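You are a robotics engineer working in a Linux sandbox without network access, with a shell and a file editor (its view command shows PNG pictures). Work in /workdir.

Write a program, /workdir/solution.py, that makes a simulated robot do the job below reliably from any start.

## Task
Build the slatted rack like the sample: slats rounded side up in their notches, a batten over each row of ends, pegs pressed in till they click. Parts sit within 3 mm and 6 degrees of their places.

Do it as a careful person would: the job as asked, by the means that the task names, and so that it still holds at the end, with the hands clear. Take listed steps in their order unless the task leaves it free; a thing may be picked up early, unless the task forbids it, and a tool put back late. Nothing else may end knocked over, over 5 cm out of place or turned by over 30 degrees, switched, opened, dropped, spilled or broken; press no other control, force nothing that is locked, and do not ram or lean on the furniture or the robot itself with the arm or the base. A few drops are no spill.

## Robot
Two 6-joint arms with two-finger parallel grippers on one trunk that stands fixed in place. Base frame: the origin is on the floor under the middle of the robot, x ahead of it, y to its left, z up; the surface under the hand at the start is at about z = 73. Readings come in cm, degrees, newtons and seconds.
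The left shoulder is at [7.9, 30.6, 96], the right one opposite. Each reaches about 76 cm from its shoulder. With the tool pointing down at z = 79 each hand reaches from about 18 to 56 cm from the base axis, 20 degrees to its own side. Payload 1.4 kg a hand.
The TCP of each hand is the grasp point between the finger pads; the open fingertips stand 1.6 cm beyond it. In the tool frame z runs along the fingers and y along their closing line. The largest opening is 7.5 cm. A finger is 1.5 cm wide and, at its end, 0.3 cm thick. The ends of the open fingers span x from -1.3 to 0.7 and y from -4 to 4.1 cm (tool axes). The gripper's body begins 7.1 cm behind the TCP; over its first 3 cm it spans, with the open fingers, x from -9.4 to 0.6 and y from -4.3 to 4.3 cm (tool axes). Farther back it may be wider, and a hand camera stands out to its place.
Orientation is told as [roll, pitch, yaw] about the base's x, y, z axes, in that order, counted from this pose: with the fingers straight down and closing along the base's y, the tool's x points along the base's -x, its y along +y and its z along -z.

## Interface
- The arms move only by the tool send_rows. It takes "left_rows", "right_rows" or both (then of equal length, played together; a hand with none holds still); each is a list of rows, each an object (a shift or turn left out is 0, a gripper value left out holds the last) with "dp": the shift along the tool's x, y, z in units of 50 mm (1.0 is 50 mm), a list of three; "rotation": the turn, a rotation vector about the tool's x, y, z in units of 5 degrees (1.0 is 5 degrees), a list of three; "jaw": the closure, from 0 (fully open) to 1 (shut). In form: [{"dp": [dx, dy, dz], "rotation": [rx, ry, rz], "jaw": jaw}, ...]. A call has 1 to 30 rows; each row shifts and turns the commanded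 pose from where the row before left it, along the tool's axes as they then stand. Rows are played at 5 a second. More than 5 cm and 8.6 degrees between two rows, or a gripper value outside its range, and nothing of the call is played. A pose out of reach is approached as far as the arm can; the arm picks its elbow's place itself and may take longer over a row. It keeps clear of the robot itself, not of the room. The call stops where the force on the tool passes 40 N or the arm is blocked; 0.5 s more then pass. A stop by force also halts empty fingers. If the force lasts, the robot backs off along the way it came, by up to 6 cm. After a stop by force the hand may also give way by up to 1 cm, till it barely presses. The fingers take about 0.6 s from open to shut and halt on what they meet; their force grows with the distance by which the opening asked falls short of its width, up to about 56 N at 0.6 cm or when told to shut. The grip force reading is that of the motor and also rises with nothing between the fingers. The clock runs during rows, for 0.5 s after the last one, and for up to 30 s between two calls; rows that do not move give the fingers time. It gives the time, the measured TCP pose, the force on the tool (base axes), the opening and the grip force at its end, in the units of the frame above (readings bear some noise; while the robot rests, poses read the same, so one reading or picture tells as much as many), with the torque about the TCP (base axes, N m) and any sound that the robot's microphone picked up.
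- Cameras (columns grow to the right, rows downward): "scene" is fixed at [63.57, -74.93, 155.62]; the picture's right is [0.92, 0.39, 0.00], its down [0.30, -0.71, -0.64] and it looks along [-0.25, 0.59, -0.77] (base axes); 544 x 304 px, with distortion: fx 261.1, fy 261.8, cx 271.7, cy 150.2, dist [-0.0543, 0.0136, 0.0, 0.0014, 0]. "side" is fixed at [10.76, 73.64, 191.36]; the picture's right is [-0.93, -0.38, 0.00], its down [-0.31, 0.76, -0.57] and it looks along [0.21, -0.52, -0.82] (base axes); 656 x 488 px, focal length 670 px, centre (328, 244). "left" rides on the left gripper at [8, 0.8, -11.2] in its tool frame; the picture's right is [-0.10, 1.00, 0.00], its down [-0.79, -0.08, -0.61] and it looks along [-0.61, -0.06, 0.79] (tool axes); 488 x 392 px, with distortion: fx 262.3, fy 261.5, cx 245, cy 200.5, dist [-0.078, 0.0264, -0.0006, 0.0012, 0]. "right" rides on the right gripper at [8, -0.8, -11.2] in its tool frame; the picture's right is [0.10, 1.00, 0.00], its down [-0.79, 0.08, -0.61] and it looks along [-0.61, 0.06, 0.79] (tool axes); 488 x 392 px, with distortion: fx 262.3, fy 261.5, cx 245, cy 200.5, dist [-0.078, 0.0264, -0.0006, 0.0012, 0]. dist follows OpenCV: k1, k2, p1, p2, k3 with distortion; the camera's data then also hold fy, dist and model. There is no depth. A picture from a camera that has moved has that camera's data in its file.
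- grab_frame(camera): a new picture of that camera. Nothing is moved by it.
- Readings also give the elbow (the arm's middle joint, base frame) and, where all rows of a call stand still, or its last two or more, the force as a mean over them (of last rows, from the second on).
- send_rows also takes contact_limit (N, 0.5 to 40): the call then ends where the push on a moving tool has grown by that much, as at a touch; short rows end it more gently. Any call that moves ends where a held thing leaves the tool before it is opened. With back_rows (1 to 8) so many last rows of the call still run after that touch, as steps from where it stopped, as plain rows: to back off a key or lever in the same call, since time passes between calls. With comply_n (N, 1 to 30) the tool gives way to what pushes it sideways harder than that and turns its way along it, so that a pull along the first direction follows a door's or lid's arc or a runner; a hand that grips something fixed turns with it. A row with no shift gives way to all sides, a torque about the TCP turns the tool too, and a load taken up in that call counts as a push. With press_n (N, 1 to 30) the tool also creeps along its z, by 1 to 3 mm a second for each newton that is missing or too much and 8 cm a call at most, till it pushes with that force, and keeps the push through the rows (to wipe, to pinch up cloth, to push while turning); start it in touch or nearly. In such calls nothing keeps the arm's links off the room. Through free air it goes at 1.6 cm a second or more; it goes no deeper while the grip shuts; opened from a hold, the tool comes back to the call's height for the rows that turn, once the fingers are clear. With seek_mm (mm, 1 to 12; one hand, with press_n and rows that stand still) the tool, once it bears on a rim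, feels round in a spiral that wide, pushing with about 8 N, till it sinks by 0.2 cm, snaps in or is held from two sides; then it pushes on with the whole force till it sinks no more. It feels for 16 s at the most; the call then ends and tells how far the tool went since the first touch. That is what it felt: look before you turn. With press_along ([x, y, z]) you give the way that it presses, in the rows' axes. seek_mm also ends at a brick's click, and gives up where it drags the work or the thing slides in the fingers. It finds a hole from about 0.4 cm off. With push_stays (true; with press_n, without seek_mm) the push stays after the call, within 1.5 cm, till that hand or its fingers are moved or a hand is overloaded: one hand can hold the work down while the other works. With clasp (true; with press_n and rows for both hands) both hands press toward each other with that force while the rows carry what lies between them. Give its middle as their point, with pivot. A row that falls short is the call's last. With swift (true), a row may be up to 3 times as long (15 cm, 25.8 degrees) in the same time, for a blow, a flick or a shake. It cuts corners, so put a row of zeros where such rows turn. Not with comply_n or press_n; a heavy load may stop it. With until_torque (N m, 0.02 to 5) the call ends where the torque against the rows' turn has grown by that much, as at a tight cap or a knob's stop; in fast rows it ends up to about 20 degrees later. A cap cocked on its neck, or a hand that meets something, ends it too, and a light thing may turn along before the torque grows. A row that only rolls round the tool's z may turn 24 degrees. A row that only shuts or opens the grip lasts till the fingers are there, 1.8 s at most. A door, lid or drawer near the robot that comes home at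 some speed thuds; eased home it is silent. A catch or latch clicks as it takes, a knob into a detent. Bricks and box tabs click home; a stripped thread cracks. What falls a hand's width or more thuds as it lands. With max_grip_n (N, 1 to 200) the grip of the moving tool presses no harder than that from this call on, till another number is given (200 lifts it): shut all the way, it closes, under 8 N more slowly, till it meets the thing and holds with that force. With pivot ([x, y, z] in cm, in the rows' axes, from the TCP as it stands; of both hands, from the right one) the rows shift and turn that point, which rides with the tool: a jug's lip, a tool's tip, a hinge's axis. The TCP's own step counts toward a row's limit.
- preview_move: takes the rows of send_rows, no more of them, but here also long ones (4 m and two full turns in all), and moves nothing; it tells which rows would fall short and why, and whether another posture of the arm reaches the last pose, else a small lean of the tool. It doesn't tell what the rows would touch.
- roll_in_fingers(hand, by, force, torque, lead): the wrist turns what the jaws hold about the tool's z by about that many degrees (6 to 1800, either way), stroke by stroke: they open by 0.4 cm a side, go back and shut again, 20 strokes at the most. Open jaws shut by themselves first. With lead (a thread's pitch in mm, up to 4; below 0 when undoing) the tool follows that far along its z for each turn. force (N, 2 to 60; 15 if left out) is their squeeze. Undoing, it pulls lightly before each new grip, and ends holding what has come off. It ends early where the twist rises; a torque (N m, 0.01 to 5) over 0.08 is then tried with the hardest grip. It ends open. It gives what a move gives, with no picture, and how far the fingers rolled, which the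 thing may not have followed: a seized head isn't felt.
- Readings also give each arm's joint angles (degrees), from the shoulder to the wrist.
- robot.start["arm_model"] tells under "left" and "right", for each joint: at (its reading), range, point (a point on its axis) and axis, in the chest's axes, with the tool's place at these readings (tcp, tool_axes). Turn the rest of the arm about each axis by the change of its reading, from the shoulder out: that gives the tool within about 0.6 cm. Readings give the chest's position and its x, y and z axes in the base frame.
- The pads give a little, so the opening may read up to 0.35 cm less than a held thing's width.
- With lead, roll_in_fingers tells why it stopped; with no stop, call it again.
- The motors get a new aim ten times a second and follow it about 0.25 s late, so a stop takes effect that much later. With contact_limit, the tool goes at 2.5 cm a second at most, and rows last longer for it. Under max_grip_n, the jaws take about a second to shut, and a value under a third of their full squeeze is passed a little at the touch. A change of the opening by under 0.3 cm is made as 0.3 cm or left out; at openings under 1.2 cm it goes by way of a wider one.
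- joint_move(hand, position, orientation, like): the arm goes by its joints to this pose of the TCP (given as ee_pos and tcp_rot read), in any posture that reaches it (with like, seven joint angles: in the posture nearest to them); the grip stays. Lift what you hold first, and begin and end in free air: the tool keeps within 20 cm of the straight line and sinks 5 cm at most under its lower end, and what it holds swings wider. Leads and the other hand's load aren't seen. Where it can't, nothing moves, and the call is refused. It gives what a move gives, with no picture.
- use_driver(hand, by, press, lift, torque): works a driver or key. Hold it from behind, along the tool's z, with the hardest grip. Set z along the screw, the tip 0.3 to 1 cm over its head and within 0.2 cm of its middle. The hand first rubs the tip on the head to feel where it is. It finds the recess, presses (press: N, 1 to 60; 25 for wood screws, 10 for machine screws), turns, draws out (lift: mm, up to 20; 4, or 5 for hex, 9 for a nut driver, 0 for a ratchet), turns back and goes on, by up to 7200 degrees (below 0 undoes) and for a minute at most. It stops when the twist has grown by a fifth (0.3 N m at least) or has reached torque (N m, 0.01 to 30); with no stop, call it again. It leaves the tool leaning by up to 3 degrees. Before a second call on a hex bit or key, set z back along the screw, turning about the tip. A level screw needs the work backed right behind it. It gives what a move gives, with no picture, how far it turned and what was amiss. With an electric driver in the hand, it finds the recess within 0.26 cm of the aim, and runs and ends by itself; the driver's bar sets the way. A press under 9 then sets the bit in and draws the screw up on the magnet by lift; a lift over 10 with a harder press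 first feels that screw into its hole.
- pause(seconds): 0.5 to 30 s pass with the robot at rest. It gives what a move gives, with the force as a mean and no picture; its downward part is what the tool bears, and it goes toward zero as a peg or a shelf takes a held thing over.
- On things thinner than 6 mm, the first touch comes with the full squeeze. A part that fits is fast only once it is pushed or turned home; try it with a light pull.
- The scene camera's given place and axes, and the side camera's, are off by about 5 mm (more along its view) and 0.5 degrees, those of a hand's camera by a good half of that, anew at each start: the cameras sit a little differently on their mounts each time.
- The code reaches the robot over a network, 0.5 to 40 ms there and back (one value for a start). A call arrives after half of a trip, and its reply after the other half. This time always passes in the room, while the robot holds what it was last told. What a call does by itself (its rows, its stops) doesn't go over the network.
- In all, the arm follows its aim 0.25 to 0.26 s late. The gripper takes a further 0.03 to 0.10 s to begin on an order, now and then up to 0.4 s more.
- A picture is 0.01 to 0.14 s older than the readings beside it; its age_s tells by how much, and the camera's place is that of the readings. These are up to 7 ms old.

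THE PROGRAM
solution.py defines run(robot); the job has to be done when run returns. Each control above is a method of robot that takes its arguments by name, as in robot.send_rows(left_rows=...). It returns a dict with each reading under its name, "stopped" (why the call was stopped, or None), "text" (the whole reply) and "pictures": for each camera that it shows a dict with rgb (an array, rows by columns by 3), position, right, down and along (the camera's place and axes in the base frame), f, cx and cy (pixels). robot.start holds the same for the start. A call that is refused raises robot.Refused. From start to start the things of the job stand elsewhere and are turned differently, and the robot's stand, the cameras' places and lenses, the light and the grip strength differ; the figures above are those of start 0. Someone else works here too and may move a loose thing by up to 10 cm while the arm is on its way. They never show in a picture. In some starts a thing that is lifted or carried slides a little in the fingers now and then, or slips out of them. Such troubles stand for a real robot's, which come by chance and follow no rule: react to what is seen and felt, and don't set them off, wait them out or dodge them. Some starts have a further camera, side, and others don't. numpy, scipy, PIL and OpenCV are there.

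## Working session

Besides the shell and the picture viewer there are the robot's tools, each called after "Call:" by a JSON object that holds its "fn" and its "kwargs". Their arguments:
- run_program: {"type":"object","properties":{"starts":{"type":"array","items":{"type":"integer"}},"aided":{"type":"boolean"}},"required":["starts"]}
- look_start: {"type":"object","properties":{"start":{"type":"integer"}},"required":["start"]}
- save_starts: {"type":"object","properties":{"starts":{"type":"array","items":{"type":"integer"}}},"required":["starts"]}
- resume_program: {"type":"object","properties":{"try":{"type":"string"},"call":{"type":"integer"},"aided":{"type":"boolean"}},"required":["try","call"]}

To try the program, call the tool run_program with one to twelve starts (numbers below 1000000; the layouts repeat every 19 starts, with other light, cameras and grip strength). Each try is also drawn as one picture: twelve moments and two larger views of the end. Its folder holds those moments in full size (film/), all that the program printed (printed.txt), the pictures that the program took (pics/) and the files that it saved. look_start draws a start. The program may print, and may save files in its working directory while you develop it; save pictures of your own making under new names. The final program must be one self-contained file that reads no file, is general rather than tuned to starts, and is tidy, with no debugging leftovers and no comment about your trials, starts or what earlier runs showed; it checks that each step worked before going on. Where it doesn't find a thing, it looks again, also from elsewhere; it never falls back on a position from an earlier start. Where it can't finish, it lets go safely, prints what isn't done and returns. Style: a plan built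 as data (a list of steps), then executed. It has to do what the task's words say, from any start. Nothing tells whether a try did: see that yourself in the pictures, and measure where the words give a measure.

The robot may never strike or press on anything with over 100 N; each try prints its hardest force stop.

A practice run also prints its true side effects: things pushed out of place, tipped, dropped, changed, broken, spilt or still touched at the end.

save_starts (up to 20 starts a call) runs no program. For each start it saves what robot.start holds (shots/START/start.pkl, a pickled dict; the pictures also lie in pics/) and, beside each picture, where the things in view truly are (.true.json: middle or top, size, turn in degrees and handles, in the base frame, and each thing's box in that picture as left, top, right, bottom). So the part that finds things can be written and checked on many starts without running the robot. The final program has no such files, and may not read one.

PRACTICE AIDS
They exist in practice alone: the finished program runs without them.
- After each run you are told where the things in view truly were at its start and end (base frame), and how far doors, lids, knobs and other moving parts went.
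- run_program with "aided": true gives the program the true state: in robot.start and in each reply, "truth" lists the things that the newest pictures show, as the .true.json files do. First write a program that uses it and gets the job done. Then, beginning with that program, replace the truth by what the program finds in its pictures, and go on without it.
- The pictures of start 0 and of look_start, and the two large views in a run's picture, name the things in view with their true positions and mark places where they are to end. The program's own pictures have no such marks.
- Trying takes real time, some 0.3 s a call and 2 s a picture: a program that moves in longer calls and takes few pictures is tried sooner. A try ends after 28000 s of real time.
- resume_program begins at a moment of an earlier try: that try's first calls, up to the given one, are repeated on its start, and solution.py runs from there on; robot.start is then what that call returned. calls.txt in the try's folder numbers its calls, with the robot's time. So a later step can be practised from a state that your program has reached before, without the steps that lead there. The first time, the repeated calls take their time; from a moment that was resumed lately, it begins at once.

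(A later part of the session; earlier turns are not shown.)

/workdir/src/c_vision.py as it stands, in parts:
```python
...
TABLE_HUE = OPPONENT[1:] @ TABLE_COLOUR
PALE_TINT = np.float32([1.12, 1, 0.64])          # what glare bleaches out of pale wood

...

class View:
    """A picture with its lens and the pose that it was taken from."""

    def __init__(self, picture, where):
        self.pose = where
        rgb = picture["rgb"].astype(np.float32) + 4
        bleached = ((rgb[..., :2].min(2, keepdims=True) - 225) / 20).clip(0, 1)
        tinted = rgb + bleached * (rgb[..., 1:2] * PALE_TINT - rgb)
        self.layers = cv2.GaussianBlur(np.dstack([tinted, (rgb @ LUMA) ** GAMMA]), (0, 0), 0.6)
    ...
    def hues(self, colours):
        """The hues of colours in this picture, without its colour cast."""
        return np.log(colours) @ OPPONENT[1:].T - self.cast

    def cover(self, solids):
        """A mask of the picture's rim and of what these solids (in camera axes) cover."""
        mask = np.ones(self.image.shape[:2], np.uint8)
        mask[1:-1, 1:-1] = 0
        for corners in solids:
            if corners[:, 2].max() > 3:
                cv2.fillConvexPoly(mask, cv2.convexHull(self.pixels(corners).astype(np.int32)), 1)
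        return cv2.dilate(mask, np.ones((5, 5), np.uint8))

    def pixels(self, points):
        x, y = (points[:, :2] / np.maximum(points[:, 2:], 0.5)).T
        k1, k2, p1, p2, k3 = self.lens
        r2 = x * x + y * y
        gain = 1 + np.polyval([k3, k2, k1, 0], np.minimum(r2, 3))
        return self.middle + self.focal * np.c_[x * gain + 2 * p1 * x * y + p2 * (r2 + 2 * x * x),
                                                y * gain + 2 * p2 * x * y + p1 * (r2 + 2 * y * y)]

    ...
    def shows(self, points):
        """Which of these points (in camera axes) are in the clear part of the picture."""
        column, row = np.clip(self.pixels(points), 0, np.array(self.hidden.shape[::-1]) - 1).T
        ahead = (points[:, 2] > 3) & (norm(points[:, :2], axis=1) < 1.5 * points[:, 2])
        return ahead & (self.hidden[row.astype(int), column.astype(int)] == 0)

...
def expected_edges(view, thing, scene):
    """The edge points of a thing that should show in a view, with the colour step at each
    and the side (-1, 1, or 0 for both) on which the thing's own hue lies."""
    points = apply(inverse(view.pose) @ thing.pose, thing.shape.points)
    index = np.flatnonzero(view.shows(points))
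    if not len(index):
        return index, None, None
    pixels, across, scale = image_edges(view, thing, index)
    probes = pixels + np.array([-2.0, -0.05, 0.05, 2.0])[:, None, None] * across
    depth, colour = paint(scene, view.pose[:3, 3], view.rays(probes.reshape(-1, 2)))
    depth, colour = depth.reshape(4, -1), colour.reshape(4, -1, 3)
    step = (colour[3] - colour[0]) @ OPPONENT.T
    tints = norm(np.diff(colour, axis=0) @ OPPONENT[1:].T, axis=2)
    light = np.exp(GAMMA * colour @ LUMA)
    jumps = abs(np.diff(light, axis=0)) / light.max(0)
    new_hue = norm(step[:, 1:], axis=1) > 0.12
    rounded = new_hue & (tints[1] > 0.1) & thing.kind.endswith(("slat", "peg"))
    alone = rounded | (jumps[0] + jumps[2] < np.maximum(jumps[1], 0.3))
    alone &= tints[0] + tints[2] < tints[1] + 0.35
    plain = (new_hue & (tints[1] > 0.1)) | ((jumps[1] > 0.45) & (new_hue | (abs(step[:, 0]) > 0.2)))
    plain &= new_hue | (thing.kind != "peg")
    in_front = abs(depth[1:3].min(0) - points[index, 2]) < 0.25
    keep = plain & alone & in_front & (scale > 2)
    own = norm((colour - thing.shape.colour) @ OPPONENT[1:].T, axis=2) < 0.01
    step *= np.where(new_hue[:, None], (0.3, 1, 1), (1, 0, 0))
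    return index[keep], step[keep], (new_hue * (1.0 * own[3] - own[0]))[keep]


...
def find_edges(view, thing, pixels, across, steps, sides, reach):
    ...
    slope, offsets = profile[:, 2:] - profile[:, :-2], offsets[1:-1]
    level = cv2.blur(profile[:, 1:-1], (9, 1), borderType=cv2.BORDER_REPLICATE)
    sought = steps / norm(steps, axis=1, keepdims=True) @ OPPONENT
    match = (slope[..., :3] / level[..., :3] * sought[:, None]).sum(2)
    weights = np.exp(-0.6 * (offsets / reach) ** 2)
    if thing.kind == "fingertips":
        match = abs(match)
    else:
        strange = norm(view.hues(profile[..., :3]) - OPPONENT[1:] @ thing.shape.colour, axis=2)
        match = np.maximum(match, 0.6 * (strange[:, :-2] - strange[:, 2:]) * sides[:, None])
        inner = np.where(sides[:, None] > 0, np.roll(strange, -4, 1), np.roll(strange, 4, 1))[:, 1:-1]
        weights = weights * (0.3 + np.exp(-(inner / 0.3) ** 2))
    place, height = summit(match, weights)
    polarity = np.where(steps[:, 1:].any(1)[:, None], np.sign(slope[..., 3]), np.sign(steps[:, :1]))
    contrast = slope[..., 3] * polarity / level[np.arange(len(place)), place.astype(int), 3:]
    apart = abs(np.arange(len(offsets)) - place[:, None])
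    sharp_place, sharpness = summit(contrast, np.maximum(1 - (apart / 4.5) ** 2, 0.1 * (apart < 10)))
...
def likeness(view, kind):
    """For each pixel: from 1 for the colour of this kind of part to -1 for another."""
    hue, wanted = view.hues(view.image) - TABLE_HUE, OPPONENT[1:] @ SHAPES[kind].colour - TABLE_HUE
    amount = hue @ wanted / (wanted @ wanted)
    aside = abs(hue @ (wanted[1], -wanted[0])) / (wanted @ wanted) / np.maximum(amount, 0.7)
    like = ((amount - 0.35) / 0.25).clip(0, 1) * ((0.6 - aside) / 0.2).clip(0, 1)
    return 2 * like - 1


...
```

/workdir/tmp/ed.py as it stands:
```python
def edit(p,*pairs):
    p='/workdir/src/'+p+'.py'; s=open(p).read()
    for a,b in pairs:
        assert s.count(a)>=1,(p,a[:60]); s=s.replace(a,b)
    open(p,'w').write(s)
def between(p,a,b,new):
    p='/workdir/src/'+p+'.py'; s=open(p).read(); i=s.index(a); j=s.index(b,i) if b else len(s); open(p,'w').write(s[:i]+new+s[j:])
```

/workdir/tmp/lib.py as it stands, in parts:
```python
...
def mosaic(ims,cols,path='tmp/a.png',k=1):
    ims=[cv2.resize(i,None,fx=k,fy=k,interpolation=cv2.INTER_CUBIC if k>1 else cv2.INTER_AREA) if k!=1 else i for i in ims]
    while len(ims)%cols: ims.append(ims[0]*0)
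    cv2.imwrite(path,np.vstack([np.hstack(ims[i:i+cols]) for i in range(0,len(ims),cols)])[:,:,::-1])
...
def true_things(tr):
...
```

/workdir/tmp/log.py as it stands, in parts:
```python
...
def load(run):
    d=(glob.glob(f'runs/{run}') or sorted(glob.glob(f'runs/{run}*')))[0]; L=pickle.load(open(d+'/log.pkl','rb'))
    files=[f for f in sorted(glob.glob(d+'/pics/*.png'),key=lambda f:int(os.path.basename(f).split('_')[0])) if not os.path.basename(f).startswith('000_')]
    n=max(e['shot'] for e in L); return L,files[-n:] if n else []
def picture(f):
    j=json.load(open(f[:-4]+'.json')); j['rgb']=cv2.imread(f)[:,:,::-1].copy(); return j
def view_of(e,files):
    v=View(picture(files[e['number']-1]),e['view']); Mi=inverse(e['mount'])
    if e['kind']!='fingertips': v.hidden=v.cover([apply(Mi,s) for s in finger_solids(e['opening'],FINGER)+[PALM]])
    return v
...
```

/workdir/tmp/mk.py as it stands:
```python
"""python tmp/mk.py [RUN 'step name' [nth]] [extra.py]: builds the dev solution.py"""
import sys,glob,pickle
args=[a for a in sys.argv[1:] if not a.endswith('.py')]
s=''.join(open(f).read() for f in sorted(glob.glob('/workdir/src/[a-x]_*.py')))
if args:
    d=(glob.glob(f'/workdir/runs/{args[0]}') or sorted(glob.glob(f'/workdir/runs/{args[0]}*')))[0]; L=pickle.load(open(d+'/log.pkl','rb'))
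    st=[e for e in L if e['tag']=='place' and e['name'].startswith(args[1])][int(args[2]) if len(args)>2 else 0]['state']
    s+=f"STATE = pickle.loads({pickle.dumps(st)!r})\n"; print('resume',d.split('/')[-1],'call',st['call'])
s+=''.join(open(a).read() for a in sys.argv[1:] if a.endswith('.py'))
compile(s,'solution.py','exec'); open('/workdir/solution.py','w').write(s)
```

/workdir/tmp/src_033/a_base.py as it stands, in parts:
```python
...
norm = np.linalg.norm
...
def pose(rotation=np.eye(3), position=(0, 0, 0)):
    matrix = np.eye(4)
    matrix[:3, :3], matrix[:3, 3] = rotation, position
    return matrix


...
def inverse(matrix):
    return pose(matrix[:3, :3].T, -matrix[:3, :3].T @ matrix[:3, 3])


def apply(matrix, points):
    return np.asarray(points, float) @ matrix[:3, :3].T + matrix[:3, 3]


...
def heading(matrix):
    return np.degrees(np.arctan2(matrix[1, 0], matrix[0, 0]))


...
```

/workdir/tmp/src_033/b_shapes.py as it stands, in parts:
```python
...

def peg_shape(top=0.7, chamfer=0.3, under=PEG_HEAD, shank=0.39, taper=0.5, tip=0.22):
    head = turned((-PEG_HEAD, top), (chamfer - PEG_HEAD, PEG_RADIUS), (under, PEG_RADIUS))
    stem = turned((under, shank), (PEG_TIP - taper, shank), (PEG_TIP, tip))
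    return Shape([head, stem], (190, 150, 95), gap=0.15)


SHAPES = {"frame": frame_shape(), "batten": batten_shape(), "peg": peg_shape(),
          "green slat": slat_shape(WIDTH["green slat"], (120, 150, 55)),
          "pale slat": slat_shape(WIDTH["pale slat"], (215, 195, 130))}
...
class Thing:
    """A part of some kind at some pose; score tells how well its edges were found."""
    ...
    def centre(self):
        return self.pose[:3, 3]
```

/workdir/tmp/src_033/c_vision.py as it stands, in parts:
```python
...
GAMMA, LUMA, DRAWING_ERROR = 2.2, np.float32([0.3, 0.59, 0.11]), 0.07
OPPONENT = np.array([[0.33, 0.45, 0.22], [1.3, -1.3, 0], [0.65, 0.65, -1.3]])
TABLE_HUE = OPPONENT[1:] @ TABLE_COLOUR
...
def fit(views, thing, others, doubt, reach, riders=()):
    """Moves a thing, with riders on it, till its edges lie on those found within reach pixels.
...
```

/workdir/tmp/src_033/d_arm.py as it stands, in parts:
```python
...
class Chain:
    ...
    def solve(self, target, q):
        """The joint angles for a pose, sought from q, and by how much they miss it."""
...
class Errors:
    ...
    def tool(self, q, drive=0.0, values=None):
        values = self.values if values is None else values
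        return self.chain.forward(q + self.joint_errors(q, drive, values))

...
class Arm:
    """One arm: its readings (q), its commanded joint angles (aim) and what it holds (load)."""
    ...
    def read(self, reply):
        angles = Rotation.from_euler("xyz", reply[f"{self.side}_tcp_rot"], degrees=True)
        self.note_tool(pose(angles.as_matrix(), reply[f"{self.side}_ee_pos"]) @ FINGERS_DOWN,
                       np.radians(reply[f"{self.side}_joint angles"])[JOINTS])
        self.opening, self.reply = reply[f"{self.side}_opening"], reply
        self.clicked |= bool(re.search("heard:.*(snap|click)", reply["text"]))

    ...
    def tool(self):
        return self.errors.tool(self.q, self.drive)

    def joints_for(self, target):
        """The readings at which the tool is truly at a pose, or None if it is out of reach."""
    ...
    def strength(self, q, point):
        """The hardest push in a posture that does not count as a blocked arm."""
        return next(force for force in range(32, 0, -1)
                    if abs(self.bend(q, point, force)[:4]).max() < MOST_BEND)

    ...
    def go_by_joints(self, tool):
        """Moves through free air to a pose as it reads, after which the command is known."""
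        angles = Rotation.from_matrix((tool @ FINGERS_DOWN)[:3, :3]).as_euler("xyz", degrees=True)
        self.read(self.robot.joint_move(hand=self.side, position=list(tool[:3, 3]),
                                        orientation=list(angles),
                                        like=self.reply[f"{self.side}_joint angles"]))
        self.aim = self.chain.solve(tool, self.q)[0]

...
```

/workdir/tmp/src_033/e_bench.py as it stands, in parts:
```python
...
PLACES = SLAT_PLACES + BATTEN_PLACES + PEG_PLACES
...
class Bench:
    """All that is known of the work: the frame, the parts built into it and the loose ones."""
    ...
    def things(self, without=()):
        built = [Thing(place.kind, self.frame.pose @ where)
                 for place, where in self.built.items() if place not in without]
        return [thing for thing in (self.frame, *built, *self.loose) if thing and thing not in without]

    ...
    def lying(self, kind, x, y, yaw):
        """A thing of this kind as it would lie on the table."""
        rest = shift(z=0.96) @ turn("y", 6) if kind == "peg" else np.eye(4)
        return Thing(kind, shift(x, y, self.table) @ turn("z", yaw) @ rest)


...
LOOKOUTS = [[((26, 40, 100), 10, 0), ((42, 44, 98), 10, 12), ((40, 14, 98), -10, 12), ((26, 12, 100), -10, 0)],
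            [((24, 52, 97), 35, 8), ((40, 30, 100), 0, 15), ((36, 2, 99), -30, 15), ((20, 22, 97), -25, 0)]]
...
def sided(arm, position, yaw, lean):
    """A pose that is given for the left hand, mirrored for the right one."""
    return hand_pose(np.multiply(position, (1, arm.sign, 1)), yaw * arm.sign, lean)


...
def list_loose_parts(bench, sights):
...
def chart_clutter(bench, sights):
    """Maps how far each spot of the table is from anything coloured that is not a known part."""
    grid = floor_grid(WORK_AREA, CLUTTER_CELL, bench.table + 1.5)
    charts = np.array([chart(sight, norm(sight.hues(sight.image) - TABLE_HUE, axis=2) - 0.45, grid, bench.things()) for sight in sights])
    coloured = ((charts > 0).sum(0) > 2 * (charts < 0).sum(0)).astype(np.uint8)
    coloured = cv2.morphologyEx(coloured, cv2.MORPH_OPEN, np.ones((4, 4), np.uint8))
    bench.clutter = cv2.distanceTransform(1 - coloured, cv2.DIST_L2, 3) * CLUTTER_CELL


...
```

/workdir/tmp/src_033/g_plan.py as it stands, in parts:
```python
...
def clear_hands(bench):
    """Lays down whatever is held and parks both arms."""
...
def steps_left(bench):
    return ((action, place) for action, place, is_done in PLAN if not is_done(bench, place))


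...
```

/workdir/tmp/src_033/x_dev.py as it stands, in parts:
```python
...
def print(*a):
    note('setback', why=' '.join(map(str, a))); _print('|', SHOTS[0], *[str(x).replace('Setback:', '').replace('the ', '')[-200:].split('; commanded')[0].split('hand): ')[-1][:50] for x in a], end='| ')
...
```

View /workdir/tmp/a.png

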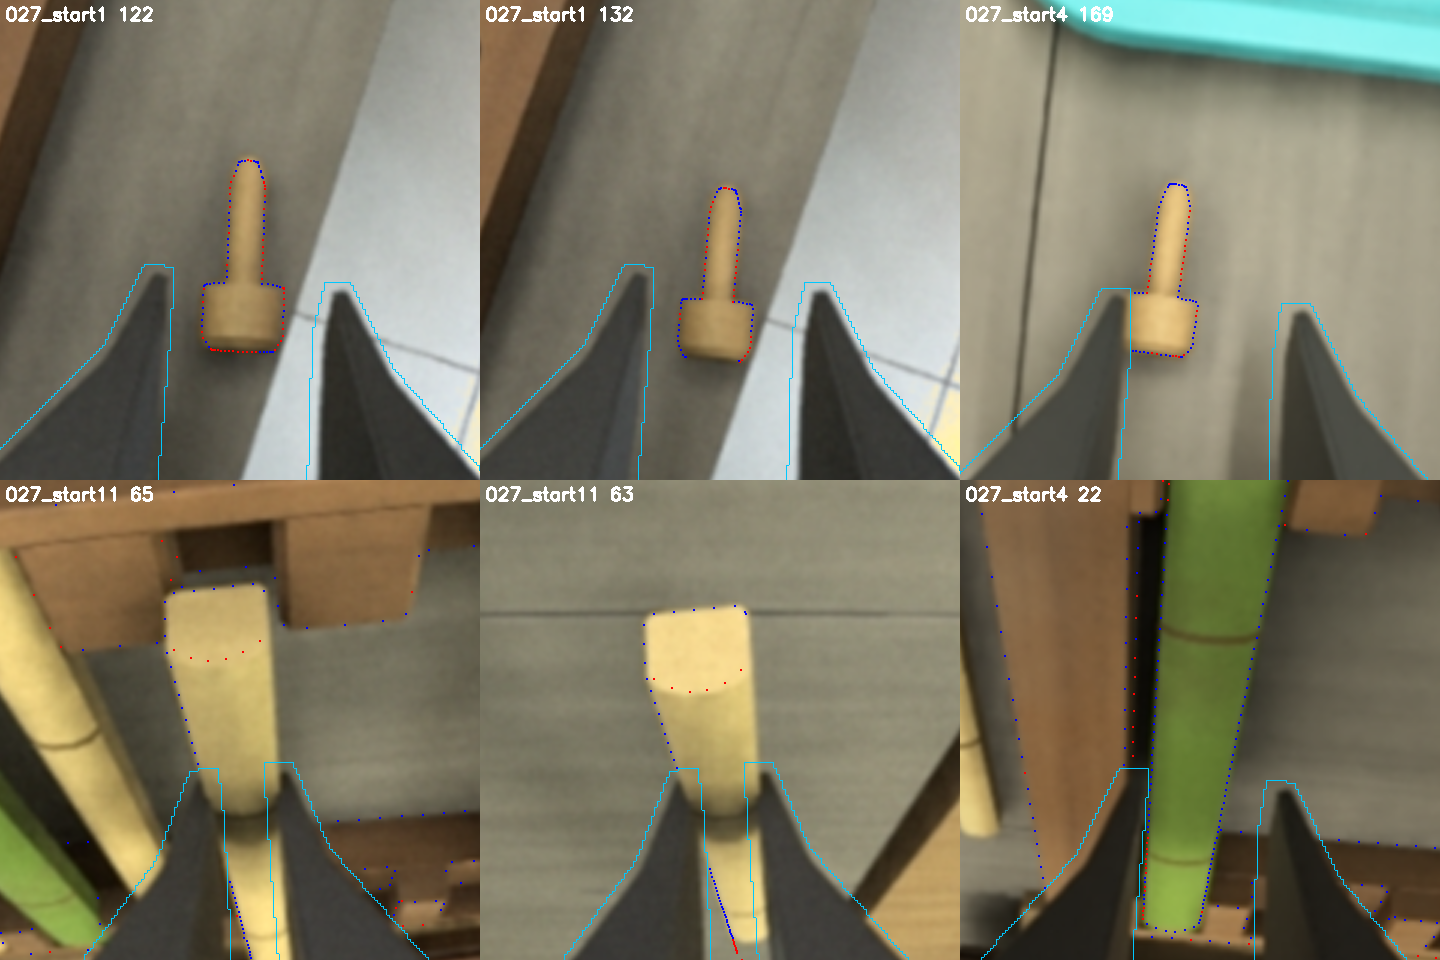

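```bash
cd /workdir && cat > tmp/e.py <<'E'
exec(open('/workdir/tmp/ed.py').read())
edit('c_vision',
("    in_front = abs(depth[1:3].min(0) - points[index, 2]) < 0.25\n","    in_front = points[index, 2] - depth[1:3].min(0) < np.where(rounded, 1.5, 0.25)\n"))
E
python tmp/e.py; cat > tmp/t.py <<'E'
exec(open('tmp/log.py').read().split("if __name__")[0])
cases=[]
for run in ('027_start1','027_start3','027_start4','027_start5','027_start8','024_start0','023_start0'):
    L,files=load(run)
    for e in L:
        if e['tag']=='fit' and e['kind']=='peg' and e['doubt'][0] in(0.7,0.3) and e['doubt'][1]!=0.1 and e['score']>0.3: cases.append((view_of(e,files),e))
print(len(cases))
def ev(**kw):
    R=kw.pop('R',0.9); globals()['PEG_RADIUS']=R
    SHAPES['peg']=peg_shape(**kw); out=[]
    for v,e in cases:
        t=fit([v],Thing('peg',e['pose']),[],(0.3,0.3,0.3,.7,6,3),4); out.append((t.score,t.centre[2]-e['pose'][2,3]))
    out=np.array(out); print(R,kw,np.percentile(out[:,0],[10,25,50]),out[:,0].mean().round(3),out[:,1].mean().round(2))
ev()
for s in(.37,.35,.33): ev(shank=s)
for R in(.88,.86): ev(shank=.35,R=R)
ev(shank=.35,R=.88,top=.78,chamfer=.15); ev(shank=.35,R=.88,taper=.35); ev(shank=.35,R=.88,tip=.18)
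E
python tmp/t.py
```

```text
35
0.9 {} [0.52 0.6  0.68] 0.674 -0.1
0.9 {'shank': 0.37} [0.56 0.61 0.69] 0.688 -0.09
0.9 {'shank': 0.35} [0.54 0.6  0.68] 0.676 -0.08
0.9 {'shank': 0.33} [0.51 0.55 0.65] 0.653 -0.07
0.88 {'shank': 0.35} [0.54 0.59 0.66] 0.676 -0.02
0.86 {'shank': 0.35} [0.52 0.59 0.67] 0.662 0.04
0.88 {'shank': 0.35, 'top': 0.78, 'chamfer': 0.15} [0.53 0.6  0.69] 0.679 -0.09
0.88 {'shank': 0.35, 'taper': 0.35} [0.57 0.6  0.69] 0.695 -0.02
0.88 {'shank': 0.35, 'tip': 0.18} [0.53 0.58 0.64] 0.676 0.02
```

```bash
cd /workdir && sed -i 's/shank=0.39, taper=0.5/shank=0.37, taper=0.4/' src/b_shapes.py && cat > tmp/stock.py <<'E'
"""python tmp/stock.py RUN [all]: redoes list_loose_parts on the logged lookouts of stocks and compares with the truth"""
exec(open('/workdir/tmp/log.py').read().split("if __name__")[0])
from multiprocessing import Pool
def stocks(run):
    L,files=load(run); out=[]; last=0
    for i,e in enumerate(L):
        if e['tag']!='stock': continue
        j=max([k for k in range(i) if L[k]['tag'] in('setback','place','start','stock')])
        views={}
        for f in L[j:i]:
            if f['tag']=='fit' and f['kind']=='frame' and tuple(f['doubt'])[0]==.4: views[f['number']]=f
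        for f in L[j:i]:
            if f['tag']=='fit' and f['kind']!='frame' and f['number'] in views: views[f['number']]=dict(f,kind='frame')
        tr={}
        for f in L[j:i]:
            if f['tag']=='look' and f.get('truth'):
                for t in f['truth']: tr[t['name'],tuple(t['centre'])]=t
        out.append((e,views,list(tr.values())))
    return out,files
def bench_of(e):
    b=Bench.__new__(Bench); th=[Thing(*t) for t in e['things']]; b.frame=th[0]; b.site=b.frame.pose; b.table=e['table']; b.loose=[]; b.built={}; b.clicked=set(); b.mirages=[]
    for t in th[1:]:
        w=inverse(b.frame.pose)@t.pose
        p=[p for p in PLACES if p.kind==t.kind and norm(p.pose[:3,3]-w[:3,3])<1.5]
        if p: b.built[p[0]]=w
    return b
def one(run):
    out,files=stocks(run); res=[]
    for e,views,tr in (out if len(sys.argv)>2 else out[:1]):
        b=bench_of(e); sights=[view_of(f,files) for f in views.values()]; log=[]
        globals()['note']=lambda tag,**k: log.append(k)
        t0=time.time(); list_loose_parts(b,sights); truth=true_things(tr); txt=''
        def true(k): return any(t.kind==k['kind'] and norm(t.centre[:2]-(k['x'],k['y']))<2.5 for t in truth)
        for t in truth:
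            if t.kind!='frame' and not any(s.kind==t.kind and norm(s.centre[:2]-t.centre[:2])<2.5 for s in b.things()): txt+=f' MISS {t.kind}{t.centre[:2]}'
        for s in b.loose:
            if not any(s.kind==t.kind and norm(s.centre[:2]-t.centre[:2])<2.5 for t in truth): txt+=f' FALSE {s.kind}{s.centre[:2]}'
        res.append((run,e['shot'],txt,[(k['kind'],true(k),k['likelihood'],k['score'],k['x'],k['y']) for k in log],time.time()-t0))
    return res
if __name__=='__main__':
    R=sum(Pool(2).map(one,[d.split('/')[1] for d in sorted(glob.glob(f'runs/{sys.argv[1]}*'))]),[])
    for r in R:
        if r[2]: print(r[0],r[1],r[2])
    print('time',np.mean([r[4] for r in R]))
    for kind in ('batten','green slat','pale slat','peg'):
        for ok in(True,False):
            v=sorted([(c[2]*(.5+c[3]),c[2],c[3],c[4],c[5],r[0].split('start')[1]) for r in R for c in r[3] if c[0]==kind and c[1]==ok],reverse=not ok)
            print(kind,ok,len(v),' '.join(f'{m:.2f}({l:.2f},{s:.2f}|{n}:{x:.0f},{y:.0f})' for m,l,s,x,y,n in v[:5]))
E
OMP_NUM_THREADS=1 python tmp/stock.py 027
```

```text
027_start11 16  MISS peg[ 46.6 -32.5] FALSE peg[ 48.12 -30.33]
027_start12 24  MISS pale slat[72.1 43.7]
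027_start2 40  MISS green slat[50.9 26.4] MISS pale slat[56.3 41. ] MISS pale slat[52.3 36.2] MISS pale slat[54.2 31.2] MISS pale slat[51.8 21. ] MISS pale slat[ 63.1 -20.5] MISS batten[37.1 14.2] MISS peg[ 64.6 -41.4] MISS peg[ 34.6 -17.4] MISS peg[ 40.5 -36.7] FALSE batten[34.35 14.97] FALSE green slat[48.11 27.23] FALSE pale slat[51.31 32.05] FALSE pale slat[49.37 36.91] FALSE pale slat[53.42 42.07] FALSE pale slat[49.14 21.96] FALSE peg[ 36.97 -35.2 ] FALSE peg[ 61.42 -39.11] FALSE peg[ 32.02 -15.71]
027_start4 15  MISS peg[ 34.6 -32.7] MISS peg[ 56.  -49.5] FALSE peg[ 52.71 -49.02] FALSE peg[ 32.02 -31.96]
027_start5 16  MISS peg[ 35.5 -28.6]
027_start6 24  MISS pale slat[ 67.3 -27.2] MISS pale slat[ 59.  -32.2] MISS peg[ 45.3 -42.6] MISS peg[ 51.  -27.6]
027_start7 24  MISS pale slat[72.6 38.1]
027_start9 16  MISS peg[ 48.2 -46.2] MISS peg[ 36.8 -44.2] MISS peg[ 30.9 -42.5] FALSE peg[ 28.25 -43.37] FALSE peg[ 45.28 -46.85] FALSE peg[ 34.49 -43.05]
time 7.17866172393163
batten True 23 1.11(0.81,0.87|3:30,-2) 1.17(0.83,0.91|3:38,-8) 1.17(0.81,0.94|10:32,4) 1.17(0.83,0.91|9:30,0) 1.17(0.83,0.91|1:41,0)
batten False 25 1.28(0.85,1.00|2:34,15) 0.40(0.44,0.40|3:31,-21) 0.33(0.48,0.18|1:40,-18) 0.32(0.41,0.28|4:30,54) 0.30(0.44,0.19|4:38,-26)
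green slat True 34 0.74(0.80,0.43|11:61,33) 0.84(0.84,0.50|1:61,27) 0.96(0.81,0.68|1:57,-32) 0.96(0.80,0.70|3:46,-38) 0.97(0.80,0.71|7:54,-24)
green slat False 38 1.25(0.83,1.00|2:53,-35) 1.13(0.83,0.86|2:48,27) 0.26(0.35,0.24|9:40,-40) 0.25(0.33,0.23|4:57,-48) 0.23(0.34,0.20|12:52,-31)
pale slat True 66 0.46(0.50,0.42|6:67,-28) 0.46(0.40,0.67|12:72,44) 0.58(0.56,0.53|6:58,-33) 0.58(0.42,0.88|7:71,40) 0.65(0.58,0.62|11:42,51)
pale slat False 78 1.18(0.79,1.00|2:51,-27) 1.16(0.79,0.97|2:61,-20) 1.15(0.78,0.97|2:51,32) 1.14(0.79,0.94|2:49,37) 1.02(0.77,0.82|2:53,42)
peg True 40 0.50(0.45,0.61|6:45,-44) 0.52(0.56,0.42|5:36,-27) 0.71(0.73,0.47|1:43,-43) 0.72(0.74,0.46|8:24,-47) 0.76(0.80,0.44|8:23,-29)
peg False 56 1.17(0.79,0.99|9:28,-43) 1.08(0.81,0.83|9:45,-47) 0.96(0.71,0.85|4:53,-49) 0.92(0.75,0.73|4:32,-32) 0.92(0.79,0.66|2:37,-35)
```

```bash
cd /workdir && python - <<'E'
s=open('tmp/stock.py').read()
s=s.replace("truth=true_things(tr); txt=''","""truth=true_things(tr); txt=''
        A=b.frame.pose@inverse([t for t in truth if t.kind=='frame'][0].pose)
        for t in truth: t.pose=A@t.pose""").replace("<2.5","<3.2")
open('tmp/stock.py','w').write(s)
E
cat > tmp/t.py <<'E'
exec(open('tmp/stock.py').read().split("if __name__=='__main__':\n    R")[0])
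ims=[]
for run,ns in (('027_start6',(1,2)),('027_start5',(0,)),):
    out,files=stocks(run); e,views,tr=out[0]
    for n in ns:
        v=view_of(list(views.values())[n],files)
        ims+=[np.clip(v.image,0,255).astype(np.uint8)]+[np.dstack([((likeness(v,k)+1)*127).astype(np.uint8)]*3) for k in('pale slat','peg')]
mosaic(ims,3)
E
python tmp/t.py
```

```text
(no output)
```

View /workdir/tmp/a.png

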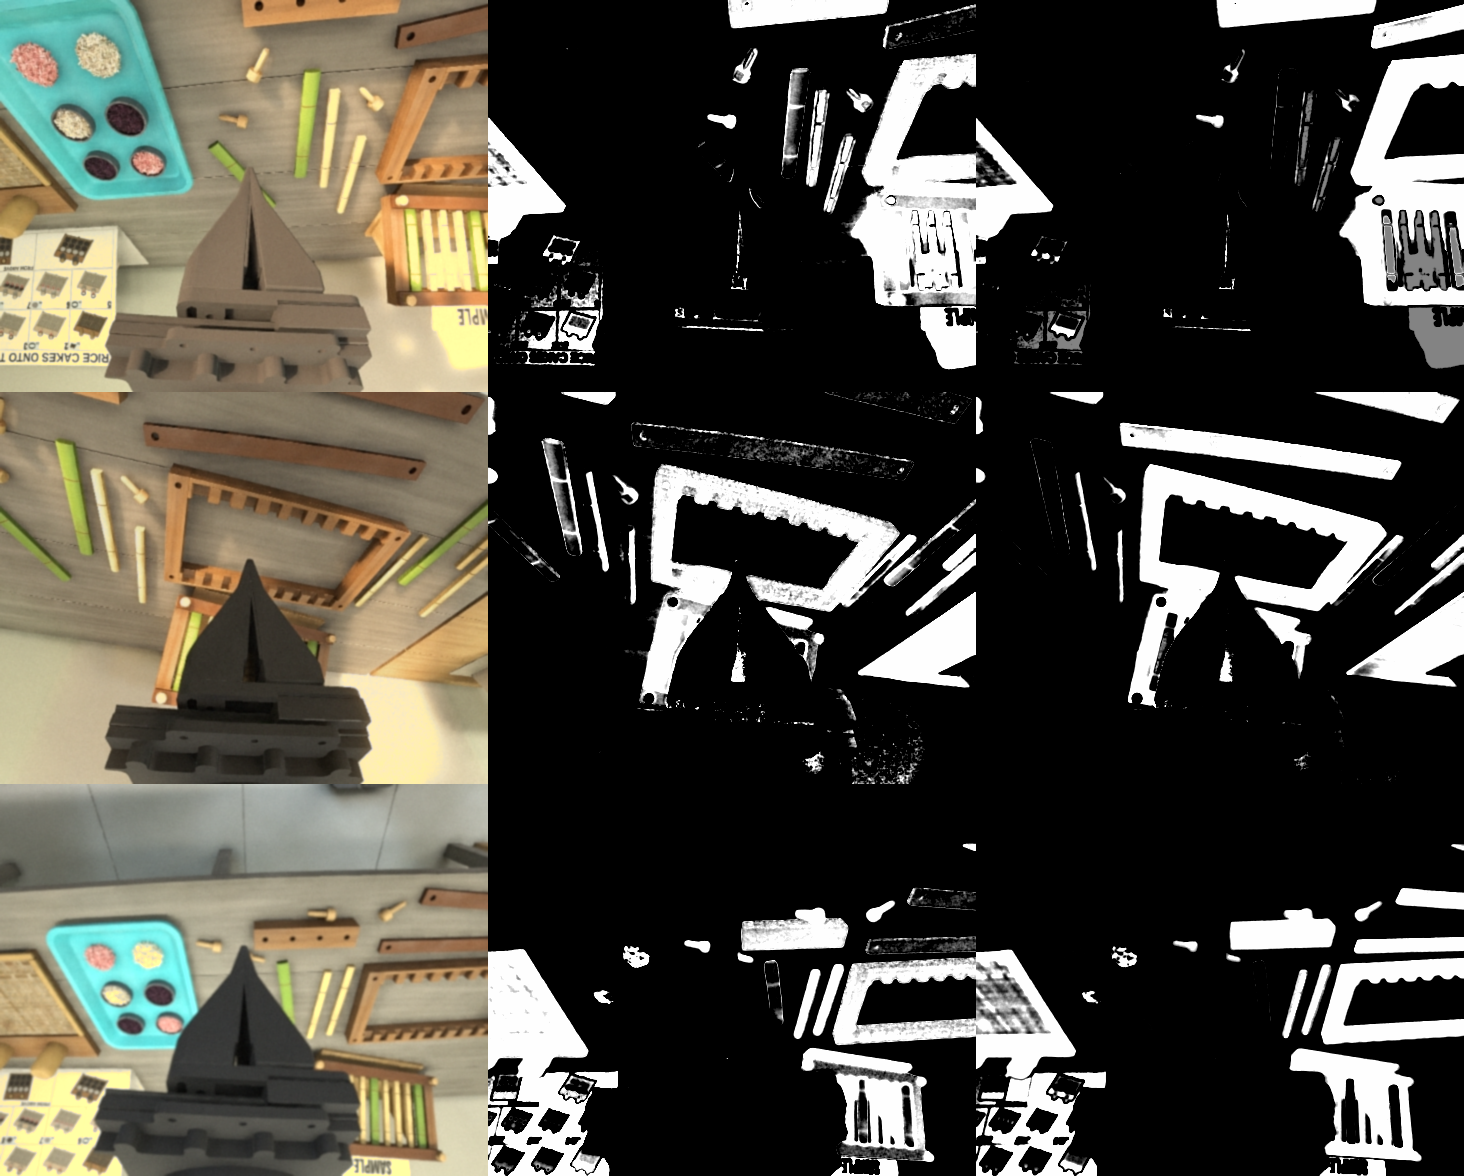

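```bash
cd /workdir && cat > tmp/t.py <<'E'
exec(open('tmp/stock.py').read().split("if __name__=='__main__':\n    R")[0])
L,files=load('027_start5'); ims=[]; seen=set()
for e in L:
    if e['tag']=='fit' and e['number'] not in seen and e['side']=='right':
        seen.add(e['number']); v=view_of(e,files); p=apply(inverse(v.pose),[(35.5,-28.6,73.9)])
        if v.shows(p)[0] and norm(p)<42:
            x,y=v.pixels(p)[0].astype(int)
            if 40<x<448 and 40<y<352: ims.append((norm(p),e['number'],v.pose[:3,3].round(),cv2.resize(np.clip(v.image[y-40:y+40,x-40:x+40],0,255).astype(np.uint8),None,fx=4,fy=4,interpolation=cv2.INTER_CUBIC)))
ims.sort(key=lambda i:i[0]); ims=ims[:4]+ims[-14::4]; print([i[1:3] for i in ims]); mosaic([i[3] for i in ims],4)
E
python tmp/t.py
```

```text
[(172, array([ 38., -53.,  83.])), (175, array([ 48., -21.,  96.])), (171, array([ 37., -53.,  85.])), (173, array([ 37., -53.,  85.])), (172, array([ 38., -53.,  83.])), (176, array([ 47., -21.,  97.]))]
```

View /workdir/tmp/a.png

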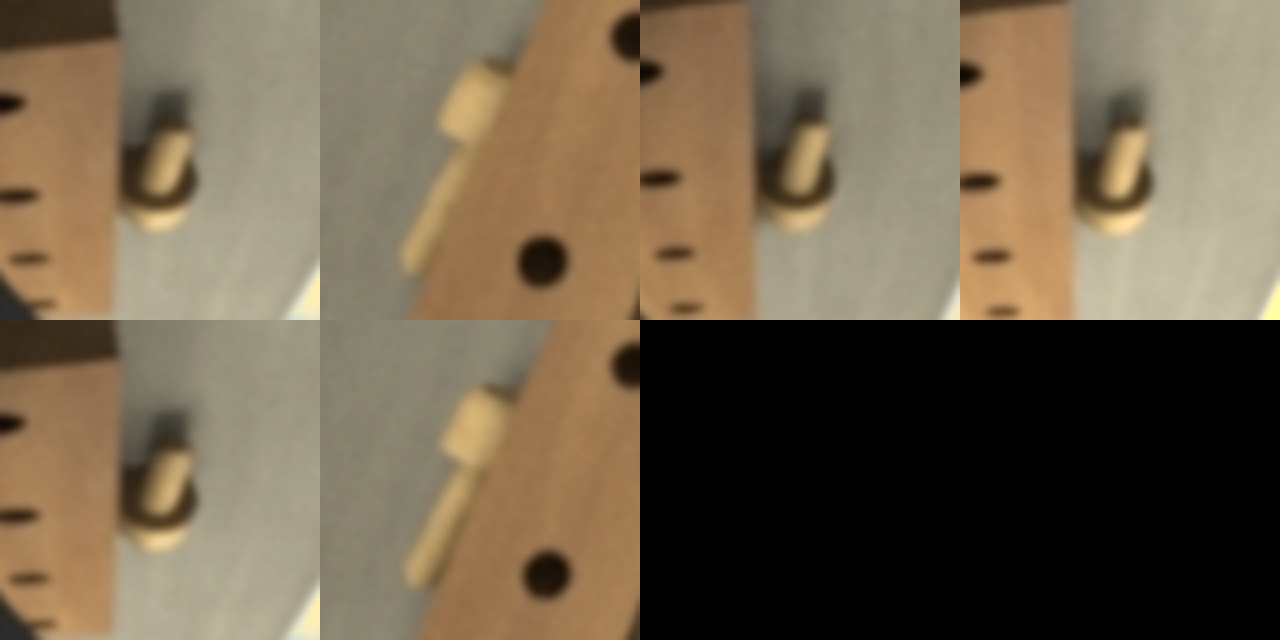

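```bash
cd /workdir && cat > tmp/e.py <<'E'
exec(open('/workdir/tmp/ed.py').read())
between('c_vision','class View:','    def cover(','''def hues(colours):
    return np.log(colours) @ OPPONENT[1:].T


def balanced(rgb):
    """A picture without its colour cast, and with the hue that glare bleaches out of pale wood."""
    sparse = rgb[::4, ::4]
    grey = (norm(hues(sparse) - TABLE_HUE, axis=2) < 0.35) & (abs(sparse[..., 1] - 155) < 85)
    cast = np.median(hues(sparse[grey]), axis=0) - TABLE_HUE if grey.any() else np.zeros(2)
    neutral = rgb / np.exp(np.linalg.solve(OPPONENT, np.r_[0, cast])).astype(np.float32)
    bleached = ((rgb[..., :2].min(2, keepdims=True) - 222) / 20).clip(0, 1)
    return neutral + bleached * (neutral[..., 1:2] * PALE_TINT - neutral)


class View:
    """A picture with its lens and the pose that it was taken from."""

    def __init__(self, picture, where):
        self.pose = where
        rgb = picture["rgb"].astype(np.float32) + 4
        layers = np.dstack([balanced(rgb), (rgb @ LUMA) ** GAMMA])
        self.layers = cv2.GaussianBlur(layers, (0, 0), 0.6)
        self.image = self.layers[..., :3]
        self.focal = np.array([picture["f"], picture.get("fy", picture["f"])])
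        self.middle = np.array([picture["cx"], picture["cy"]])
        self.lens = np.array(picture.get("dist", np.zeros(5)), float)
        self.hidden = self.cover([])

''')
edit('c_vision',("view.hues(","hues("),("np.float32([1.12, 1, 0.64])          # what glare bleaches out of pale wood","np.float32([1.14, 1, 0.62])"),
("""    return 2 * like - 1
""","""    if kind in ("pale slat", "peg"):
        red = view.image[..., 0]
        glint = red / cv2.morphologyEx(red, cv2.MORPH_OPEN, np.ones((19, 19))) * (red > 200)
        like = np.maximum(like, ((glint - 1.15) / 0.15).clip(0, 1) * (hue[..., 0] > -0.15))
    return 2 * like - 1
"""))
edit('e_bench',("sight.hues(","hues("))
E
python tmp/e.py; OMP_NUM_THREADS=1 python tmp/stock.py 027 | grep -v 'start2 '; OMP_NUM_THREADS=1 python tmp/refit.py 027 | grep -v '^batten'
```

```text
027_start12 24  MISS pale slat[71.57 44.6 ]
027_start5 16  MISS peg[ 35.38 -28.63]
027_start7 24  MISS pale slat[70.77 39.74]
time 7.312062501907349
batten True 24 1.11(0.81,0.87|3:30,-2) 1.17(0.83,0.91|3:38,-8) 1.17(0.81,0.94|10:32,4) 1.17(0.83,0.91|9:30,0) 1.17(0.83,0.91|1:41,0)
batten False 24 0.45(0.40,0.62|3:25,59) 0.39(0.44,0.40|3:31,-21) 0.35(0.48,0.22|1:40,-18) 0.33(0.42,0.28|4:30,54) 0.30(0.44,0.19|4:38,-26)
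green slat True 36 0.74(0.80,0.43|11:61,33) 0.84(0.84,0.50|1:61,27) 0.96(0.81,0.68|1:57,-32) 0.97(0.80,0.70|3:46,-38) 0.97(0.80,0.71|7:54,-24)
green slat False 36 0.26(0.35,0.24|9:40,-40) 0.25(0.33,0.23|4:57,-48) 0.23(0.34,0.19|12:52,-31) 0.23(0.34,0.16|1:46,-31) 0.22(0.35,0.13|7:44,-24)
pale slat True 73 0.46(0.40,0.67|12:72,44) 0.50(0.36,0.88|7:70,39) 0.58(0.42,0.88|7:71,40) 0.61(0.56,0.59|11:41,51) 0.61(0.60,0.52|6:66,-28)
pale slat False 71 0.55(0.39,0.89|12:72,-1) 0.45(0.42,0.56|10:62,-10) 0.43(0.48,0.39|11:16,20) 0.42(0.36,0.64|12:71,-13) 0.41(0.41,0.50|3:71,-18)
peg True 48 0.46(0.56,0.31|5:36,-27) 0.72(0.75,0.46|8:24,-47) 0.76(0.78,0.47|1:43,-43) 0.76(0.81,0.44|8:23,-29) 0.78(0.78,0.50|10:27,-37)
peg False 48 0.73(0.53,0.88|9:34,-65) 0.72(0.72,0.50|2:67,-20) 0.66(0.58,0.64|7:76,34) 0.65(0.62,0.55|7:65,46) 0.64(0.61,0.54|8:73,66)
frame (0.5, 0.5, 0.4) 24 [0.57 0.64 0.72] [0.57 0.64 0.71] [0. 0. 0. 0. 0. 0.] 3:20 11:21 11:20 3:21
green slat (0.1, 0.03, 0.1) 80 [0.58 0.84 0.94] [0.56 0.8  0.88] [0.01 0.   0.01 0.01 0.08 0.01] 1:51 4:73 1:50 11:50
green slat (0.2, 0.2, 0.3) 34 [0.53 0.64 0.77] [0.55 0.65 0.78] [0.02 0.01 0.02 0.45 0.19 0.04] 4:22 4:22 9:23 11:23
green slat (0.3, 0.1, 0.3) 33 [0.6  0.83 1.  ] [0.62 0.84 1.  ] [0.02 0.   0.01 0.03 0.13 0.02] 11:50 6:28 1:51 11:49
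green slat (0.3, 0.3, 0.3) 29 [0.83 0.91 0.95] [0.84 0.91 0.96] [0.01 0.01 0.02 0.04 0.04 0.04] 2:59 12:26 4:69 8:62
green slat (0.7, 0.7, 0.3) 34 [0.52 0.95 0.99] [0.52 0.95 0.98] [0.02 0.01 0.02 0.07 0.06 0.06] 2:41 3:45 4:68 6:25
pale slat (0.1, 0.03, 0.1) 91 [0.51 0.91 1.  ] [0.69 0.95 1.  ] [0.01 0.01 0.02 0.03 0.04 0.02] 6:37 10:29 3:41 4:50
pale slat (0.2, 0.2, 0.3) 60 [0.92 0.97 1.  ] [0.83 0.96 1.  ] [0.05 0.02 0.05 0.78 0.35 0.06] 3:44 8:60 3:68 3:30
pale slat (0.3, 0.1, 0.3) 73 [0.04 0.55 0.9 ] [0.04 0.72 0.94] [0.05 0.01 0.05 0.1  0.17 0.04] 4:52 6:37 11:65 11:63
pale slat (0.3, 0.3, 0.3) 65 [0.79 0.92 0.98] [0.87 0.93 0.98] [0.09 0.03 0.09 0.29 0.23 0.04] 8:69 9:69 9:88 9:125
pale slat (0.7, 0.7, 0.3) 68 [0.3  0.89 1.  ] [0.75 0.91 0.99] [0.09 0.03 0.1  0.27 0.27 0.05] 9:31 5:74 4:23 4:90
peg (0.1, 0.03, 0.1) 19 [0.42 0.54 0.65] [0.43 0.51 0.64] [0.02 0.01 0.06 0.   0.06 0.  ] 5:159 1:148 1:146 5:158
peg (0.2, 0.1, 0.1) 29 [0.02 0.08 0.2 ] [0.03 0.07 0.15] [0.1  0.03 0.03 0.03 0.04 0.09] 8:141 4:178 8:141 8:142
peg (0.3, 0.1, 0.3) 18 [0.3  0.41 0.53] [0.33 0.41 0.53] [0.09 0.04 0.25 0.02 0.08 0.31] 5:159 3:117 5:158 1:148
peg (0.3, 0.3, 0.3) 11 [0.41 0.59 0.74] [0.49 0.6  0.7 ] [0.06 0.04 0.17 0.02 1.83 0.54] 1:122 1:133 8:118 3:122
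peg (0.7, 0.7, 0.3) 12 [0.48 0.52 0.67] [0.45 0.7  0.77] [0.12 0.03 0.57 0.09 2.57 0.87] 1:132 1:121 4:169 8:117
```

```bash
cd /workdir && python - <<'E'
s=open('tmp/e.py').read()
a='''""","""    if not arm.clicked and see_peg(bench, arm, place) > 0.25:'''
s=s.replace(a,'''""",\'\'\'    if not arm.clicked and see_peg(bench, arm, place) > 0.25:''')
s=s.replace('''    slide_rack(bench, place, bench.drawn - 1)
"""),''','''    slide_rack(bench, place, bench.drawn - 1)
\'\'\'),''')
open('tmp/e.py','w').write(s)
E
python tmp/e.py && python tmp/mk.py; cat > tmp/dry.py <<'E'
"""python tmp/dry.py [starts]: runs the plan without the robot, on true places"""
exec(open('/workdir/tmp/log.py').read().split("if __name__")[0])
from multiprocessing import Pool
import traceback
class R:
    class Refused(Exception): pass
    def __init__(s,st): s.start=st
    def grab_frame(s,camera): return s.start
OUT=[]
def note(tag,**k):
    if tag in('fetch','relay','push','press','seat'): OUT.append((tag,k))
def reach(self,goals,pace,opening=None,touching=False):
    assert all(g is not None for g in goals); self.q=goals[-1]; self.aim=self.q; self.drive=0
    if opening is not None: self.opening=opening
Arm.reach=reach
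Arm.look=lambda s:None
def _grip(s,o): s.opening=o if o else s.width
Arm.grip=_grip
_pick=pick
def pick(b,arm,t,g): arm.width=g.width-.1; _pick(b,arm,t,g)
def _gbj(s,T): s.q=s.aim=s.chain.solve(T,s.q)[0]
Arm.go_by_joints=_gbj
Arm.back_off=lambda s,h:_gbj(s,s.parking)
see_loose=rest_peg=see_frame=lambda *a,**k:None
see_load=see_built=lambda *a,**k:True
seek_frame=lambda b,*a:b.frame
def watch(b,arm): return inverse(b.frame.pose)@arm.tool@arm.load.pose
def bear_down(arm,point,enough): arm.clicked=arm.strength(arm.q,point)>24
_depth=tip_depth
def tip_depth(b,arm): return max(_depth(b,arm),1.7)
def see_peg(*a): return 1
def one(s):
    OUT.clear(); t0=time.time()
    st=pickle.load(open(f'shots/{s}/start.pkl','rb')); b=Bench(R(st)); tr={}
    for f in glob.glob(f'shots/{s}/pics/*.true.json'):
        for t in json.load(open(f))['things']: tr[(t['name'],tuple(t['centre']))]=t
    things=true_things(tr.values())
    b.frame=[t for t in things if t.kind=='frame'][0]; b.site=b.frame.pose
    rng=np.random.default_rng(s+SEED)
    b.loose=[b.lying(t.kind,*t.centre[:2],heading(t.pose) if t.kind!='peg' else rng.uniform(0,360)) for t in things if t.kind!='frame']
    for t in b.loose: t.score=1
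    b.outline=ConvexHull(np.vstack([apply(t.pose,t.shape.corners) for t in b.things()])[:,:2]).equations
    if 1<=s<=12 and s!=2:
        c=([e for e in load(f'027_start{s}')[0] if e['tag']=='stock'][0]['clutter']==0).astype(np.uint8)
        b.clutter=(cv2.distanceTransform(1-c,cv2.DIST_L2,3)-cv2.distanceTransform(c,cv2.DIST_L2,3))*.5
    for a in b.arms:
        a.go_by_joints(a.parking)
        for L in sum(LOOKOUTS,[]): assert np.degrees(a.joints_for(sided(a,*L))[3])<76,(L,np.degrees(a.joints_for(sided(a,*L))))
    txt=f'{s} ({len(b.loose)}):'; fails=0
    while steps_left(b) and fails<3:
        action,place=steps_left(b)[0]; n=len(OUT)
        try: action(b,place); b.arms[0].tried=[]; b.arms[1].tried=[]
        except Setback as e:
            txt+=f' !!{place.name}: {e}!!'; fails+=1; clear_hands(b)
        for tag,k in OUT[n:]:
            if tag=='fetch': txt+=f" {k['side'][0]}{k['lean']}/{k['cost']:.0f}"
            if tag=='relay': txt+=f" [{k['side'][0]}{k['lean']},{k['skew']}/{k['cost']:.0f}]"
            if tag=='push': txt+=f" ({k['length']:.0f})" if k['cost']<15 else f" ({k['length']:.0f}/{k['cost']:.0f})"
            if tag=='press': txt+=f" P{k['lean']}:{k['strength']}"
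            if tag=='seat': txt+=f":{k['strength']}"
    return txt+f' {time.time()-t0:.0f}s'
SEED=int(os.environ.get('SEED',0))
if __name__=='__main__':
    for t in Pool(2).imap(one,[int(a) for a in sys.argv[1:]] or range(19)): print(t,flush=True)
E
OMP_NUM_THREADS=1 timeout 570 python tmp/dry.py 0 1 7 12 2>&1 | tail -20
```

```text
0 (15): r22/1 r22/0 r22/0 l32/2 r22/0 r22/0 l22/0 l22/0 l22/1 r20/2 (3) (2) (0) l20/1 r-30/1:23 r-30/5:13 r30/5:32 [r-10,0/3] r-39/1:21 (3) !!far right peg: the far right peg did not click!! P16:22 !!far right peg: the far right peg did not click!! P16:22 !!far right peg: the far right peg did not click!! P16:22 20s
1 (15): r22/1 r22/0 r22/0 l22/1 r32/2 l22/0 l22/0 l22/0 l22/1 r20/5 (9) (2) (2) (2) (2) l20/1 [r10,0/2] r-39/7:20 [r10,0/2] l-39/5:19 r30/5:27 [r30,0/2] l-39/1:28 (11) !!far right peg: the far right peg did not click!! P10:22 !!far right peg: the far right peg did not click!! P22:23 !!far right peg: the far right peg did not click!! P22:22 23s
7 (15): r22/1 r22/0 r22/1 l22/0 r22/0 l22/2 l22/2 [l42,25/8] l22/0 l22/1 l20/2 (4) (2) (2) l20/1 r-30/7:21 [r30,0/2] l-39/5:23 r30/5:31 [r-10,0/3] r-30/2:11 (4) !!far right peg: the far right peg did not click!! P16:21 !!far right peg: the far right peg did not click!! P22:21 !!far right peg: the far right peg did not click!! P22:22 22s
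12 (15): r12/3 r22/0 r22/0 l22/2 r22/0 l22/0 l22/0 [l42,25/22] l22/0 l22/1 l20/5 (9) (2) (2) (2) (2) r20/1 [r-10,0/2] r-39/7:20 [r10,0/2] l-39/5:21 r30/7:28 [r-10,0/2] r-39/1:17 (8) !!far right peg: the far right peg did not click!! P16:21 !!far right peg: the far right peg did not click!! P22:21 !!far right peg: the far right peg did not click!! P22:21 24s
```

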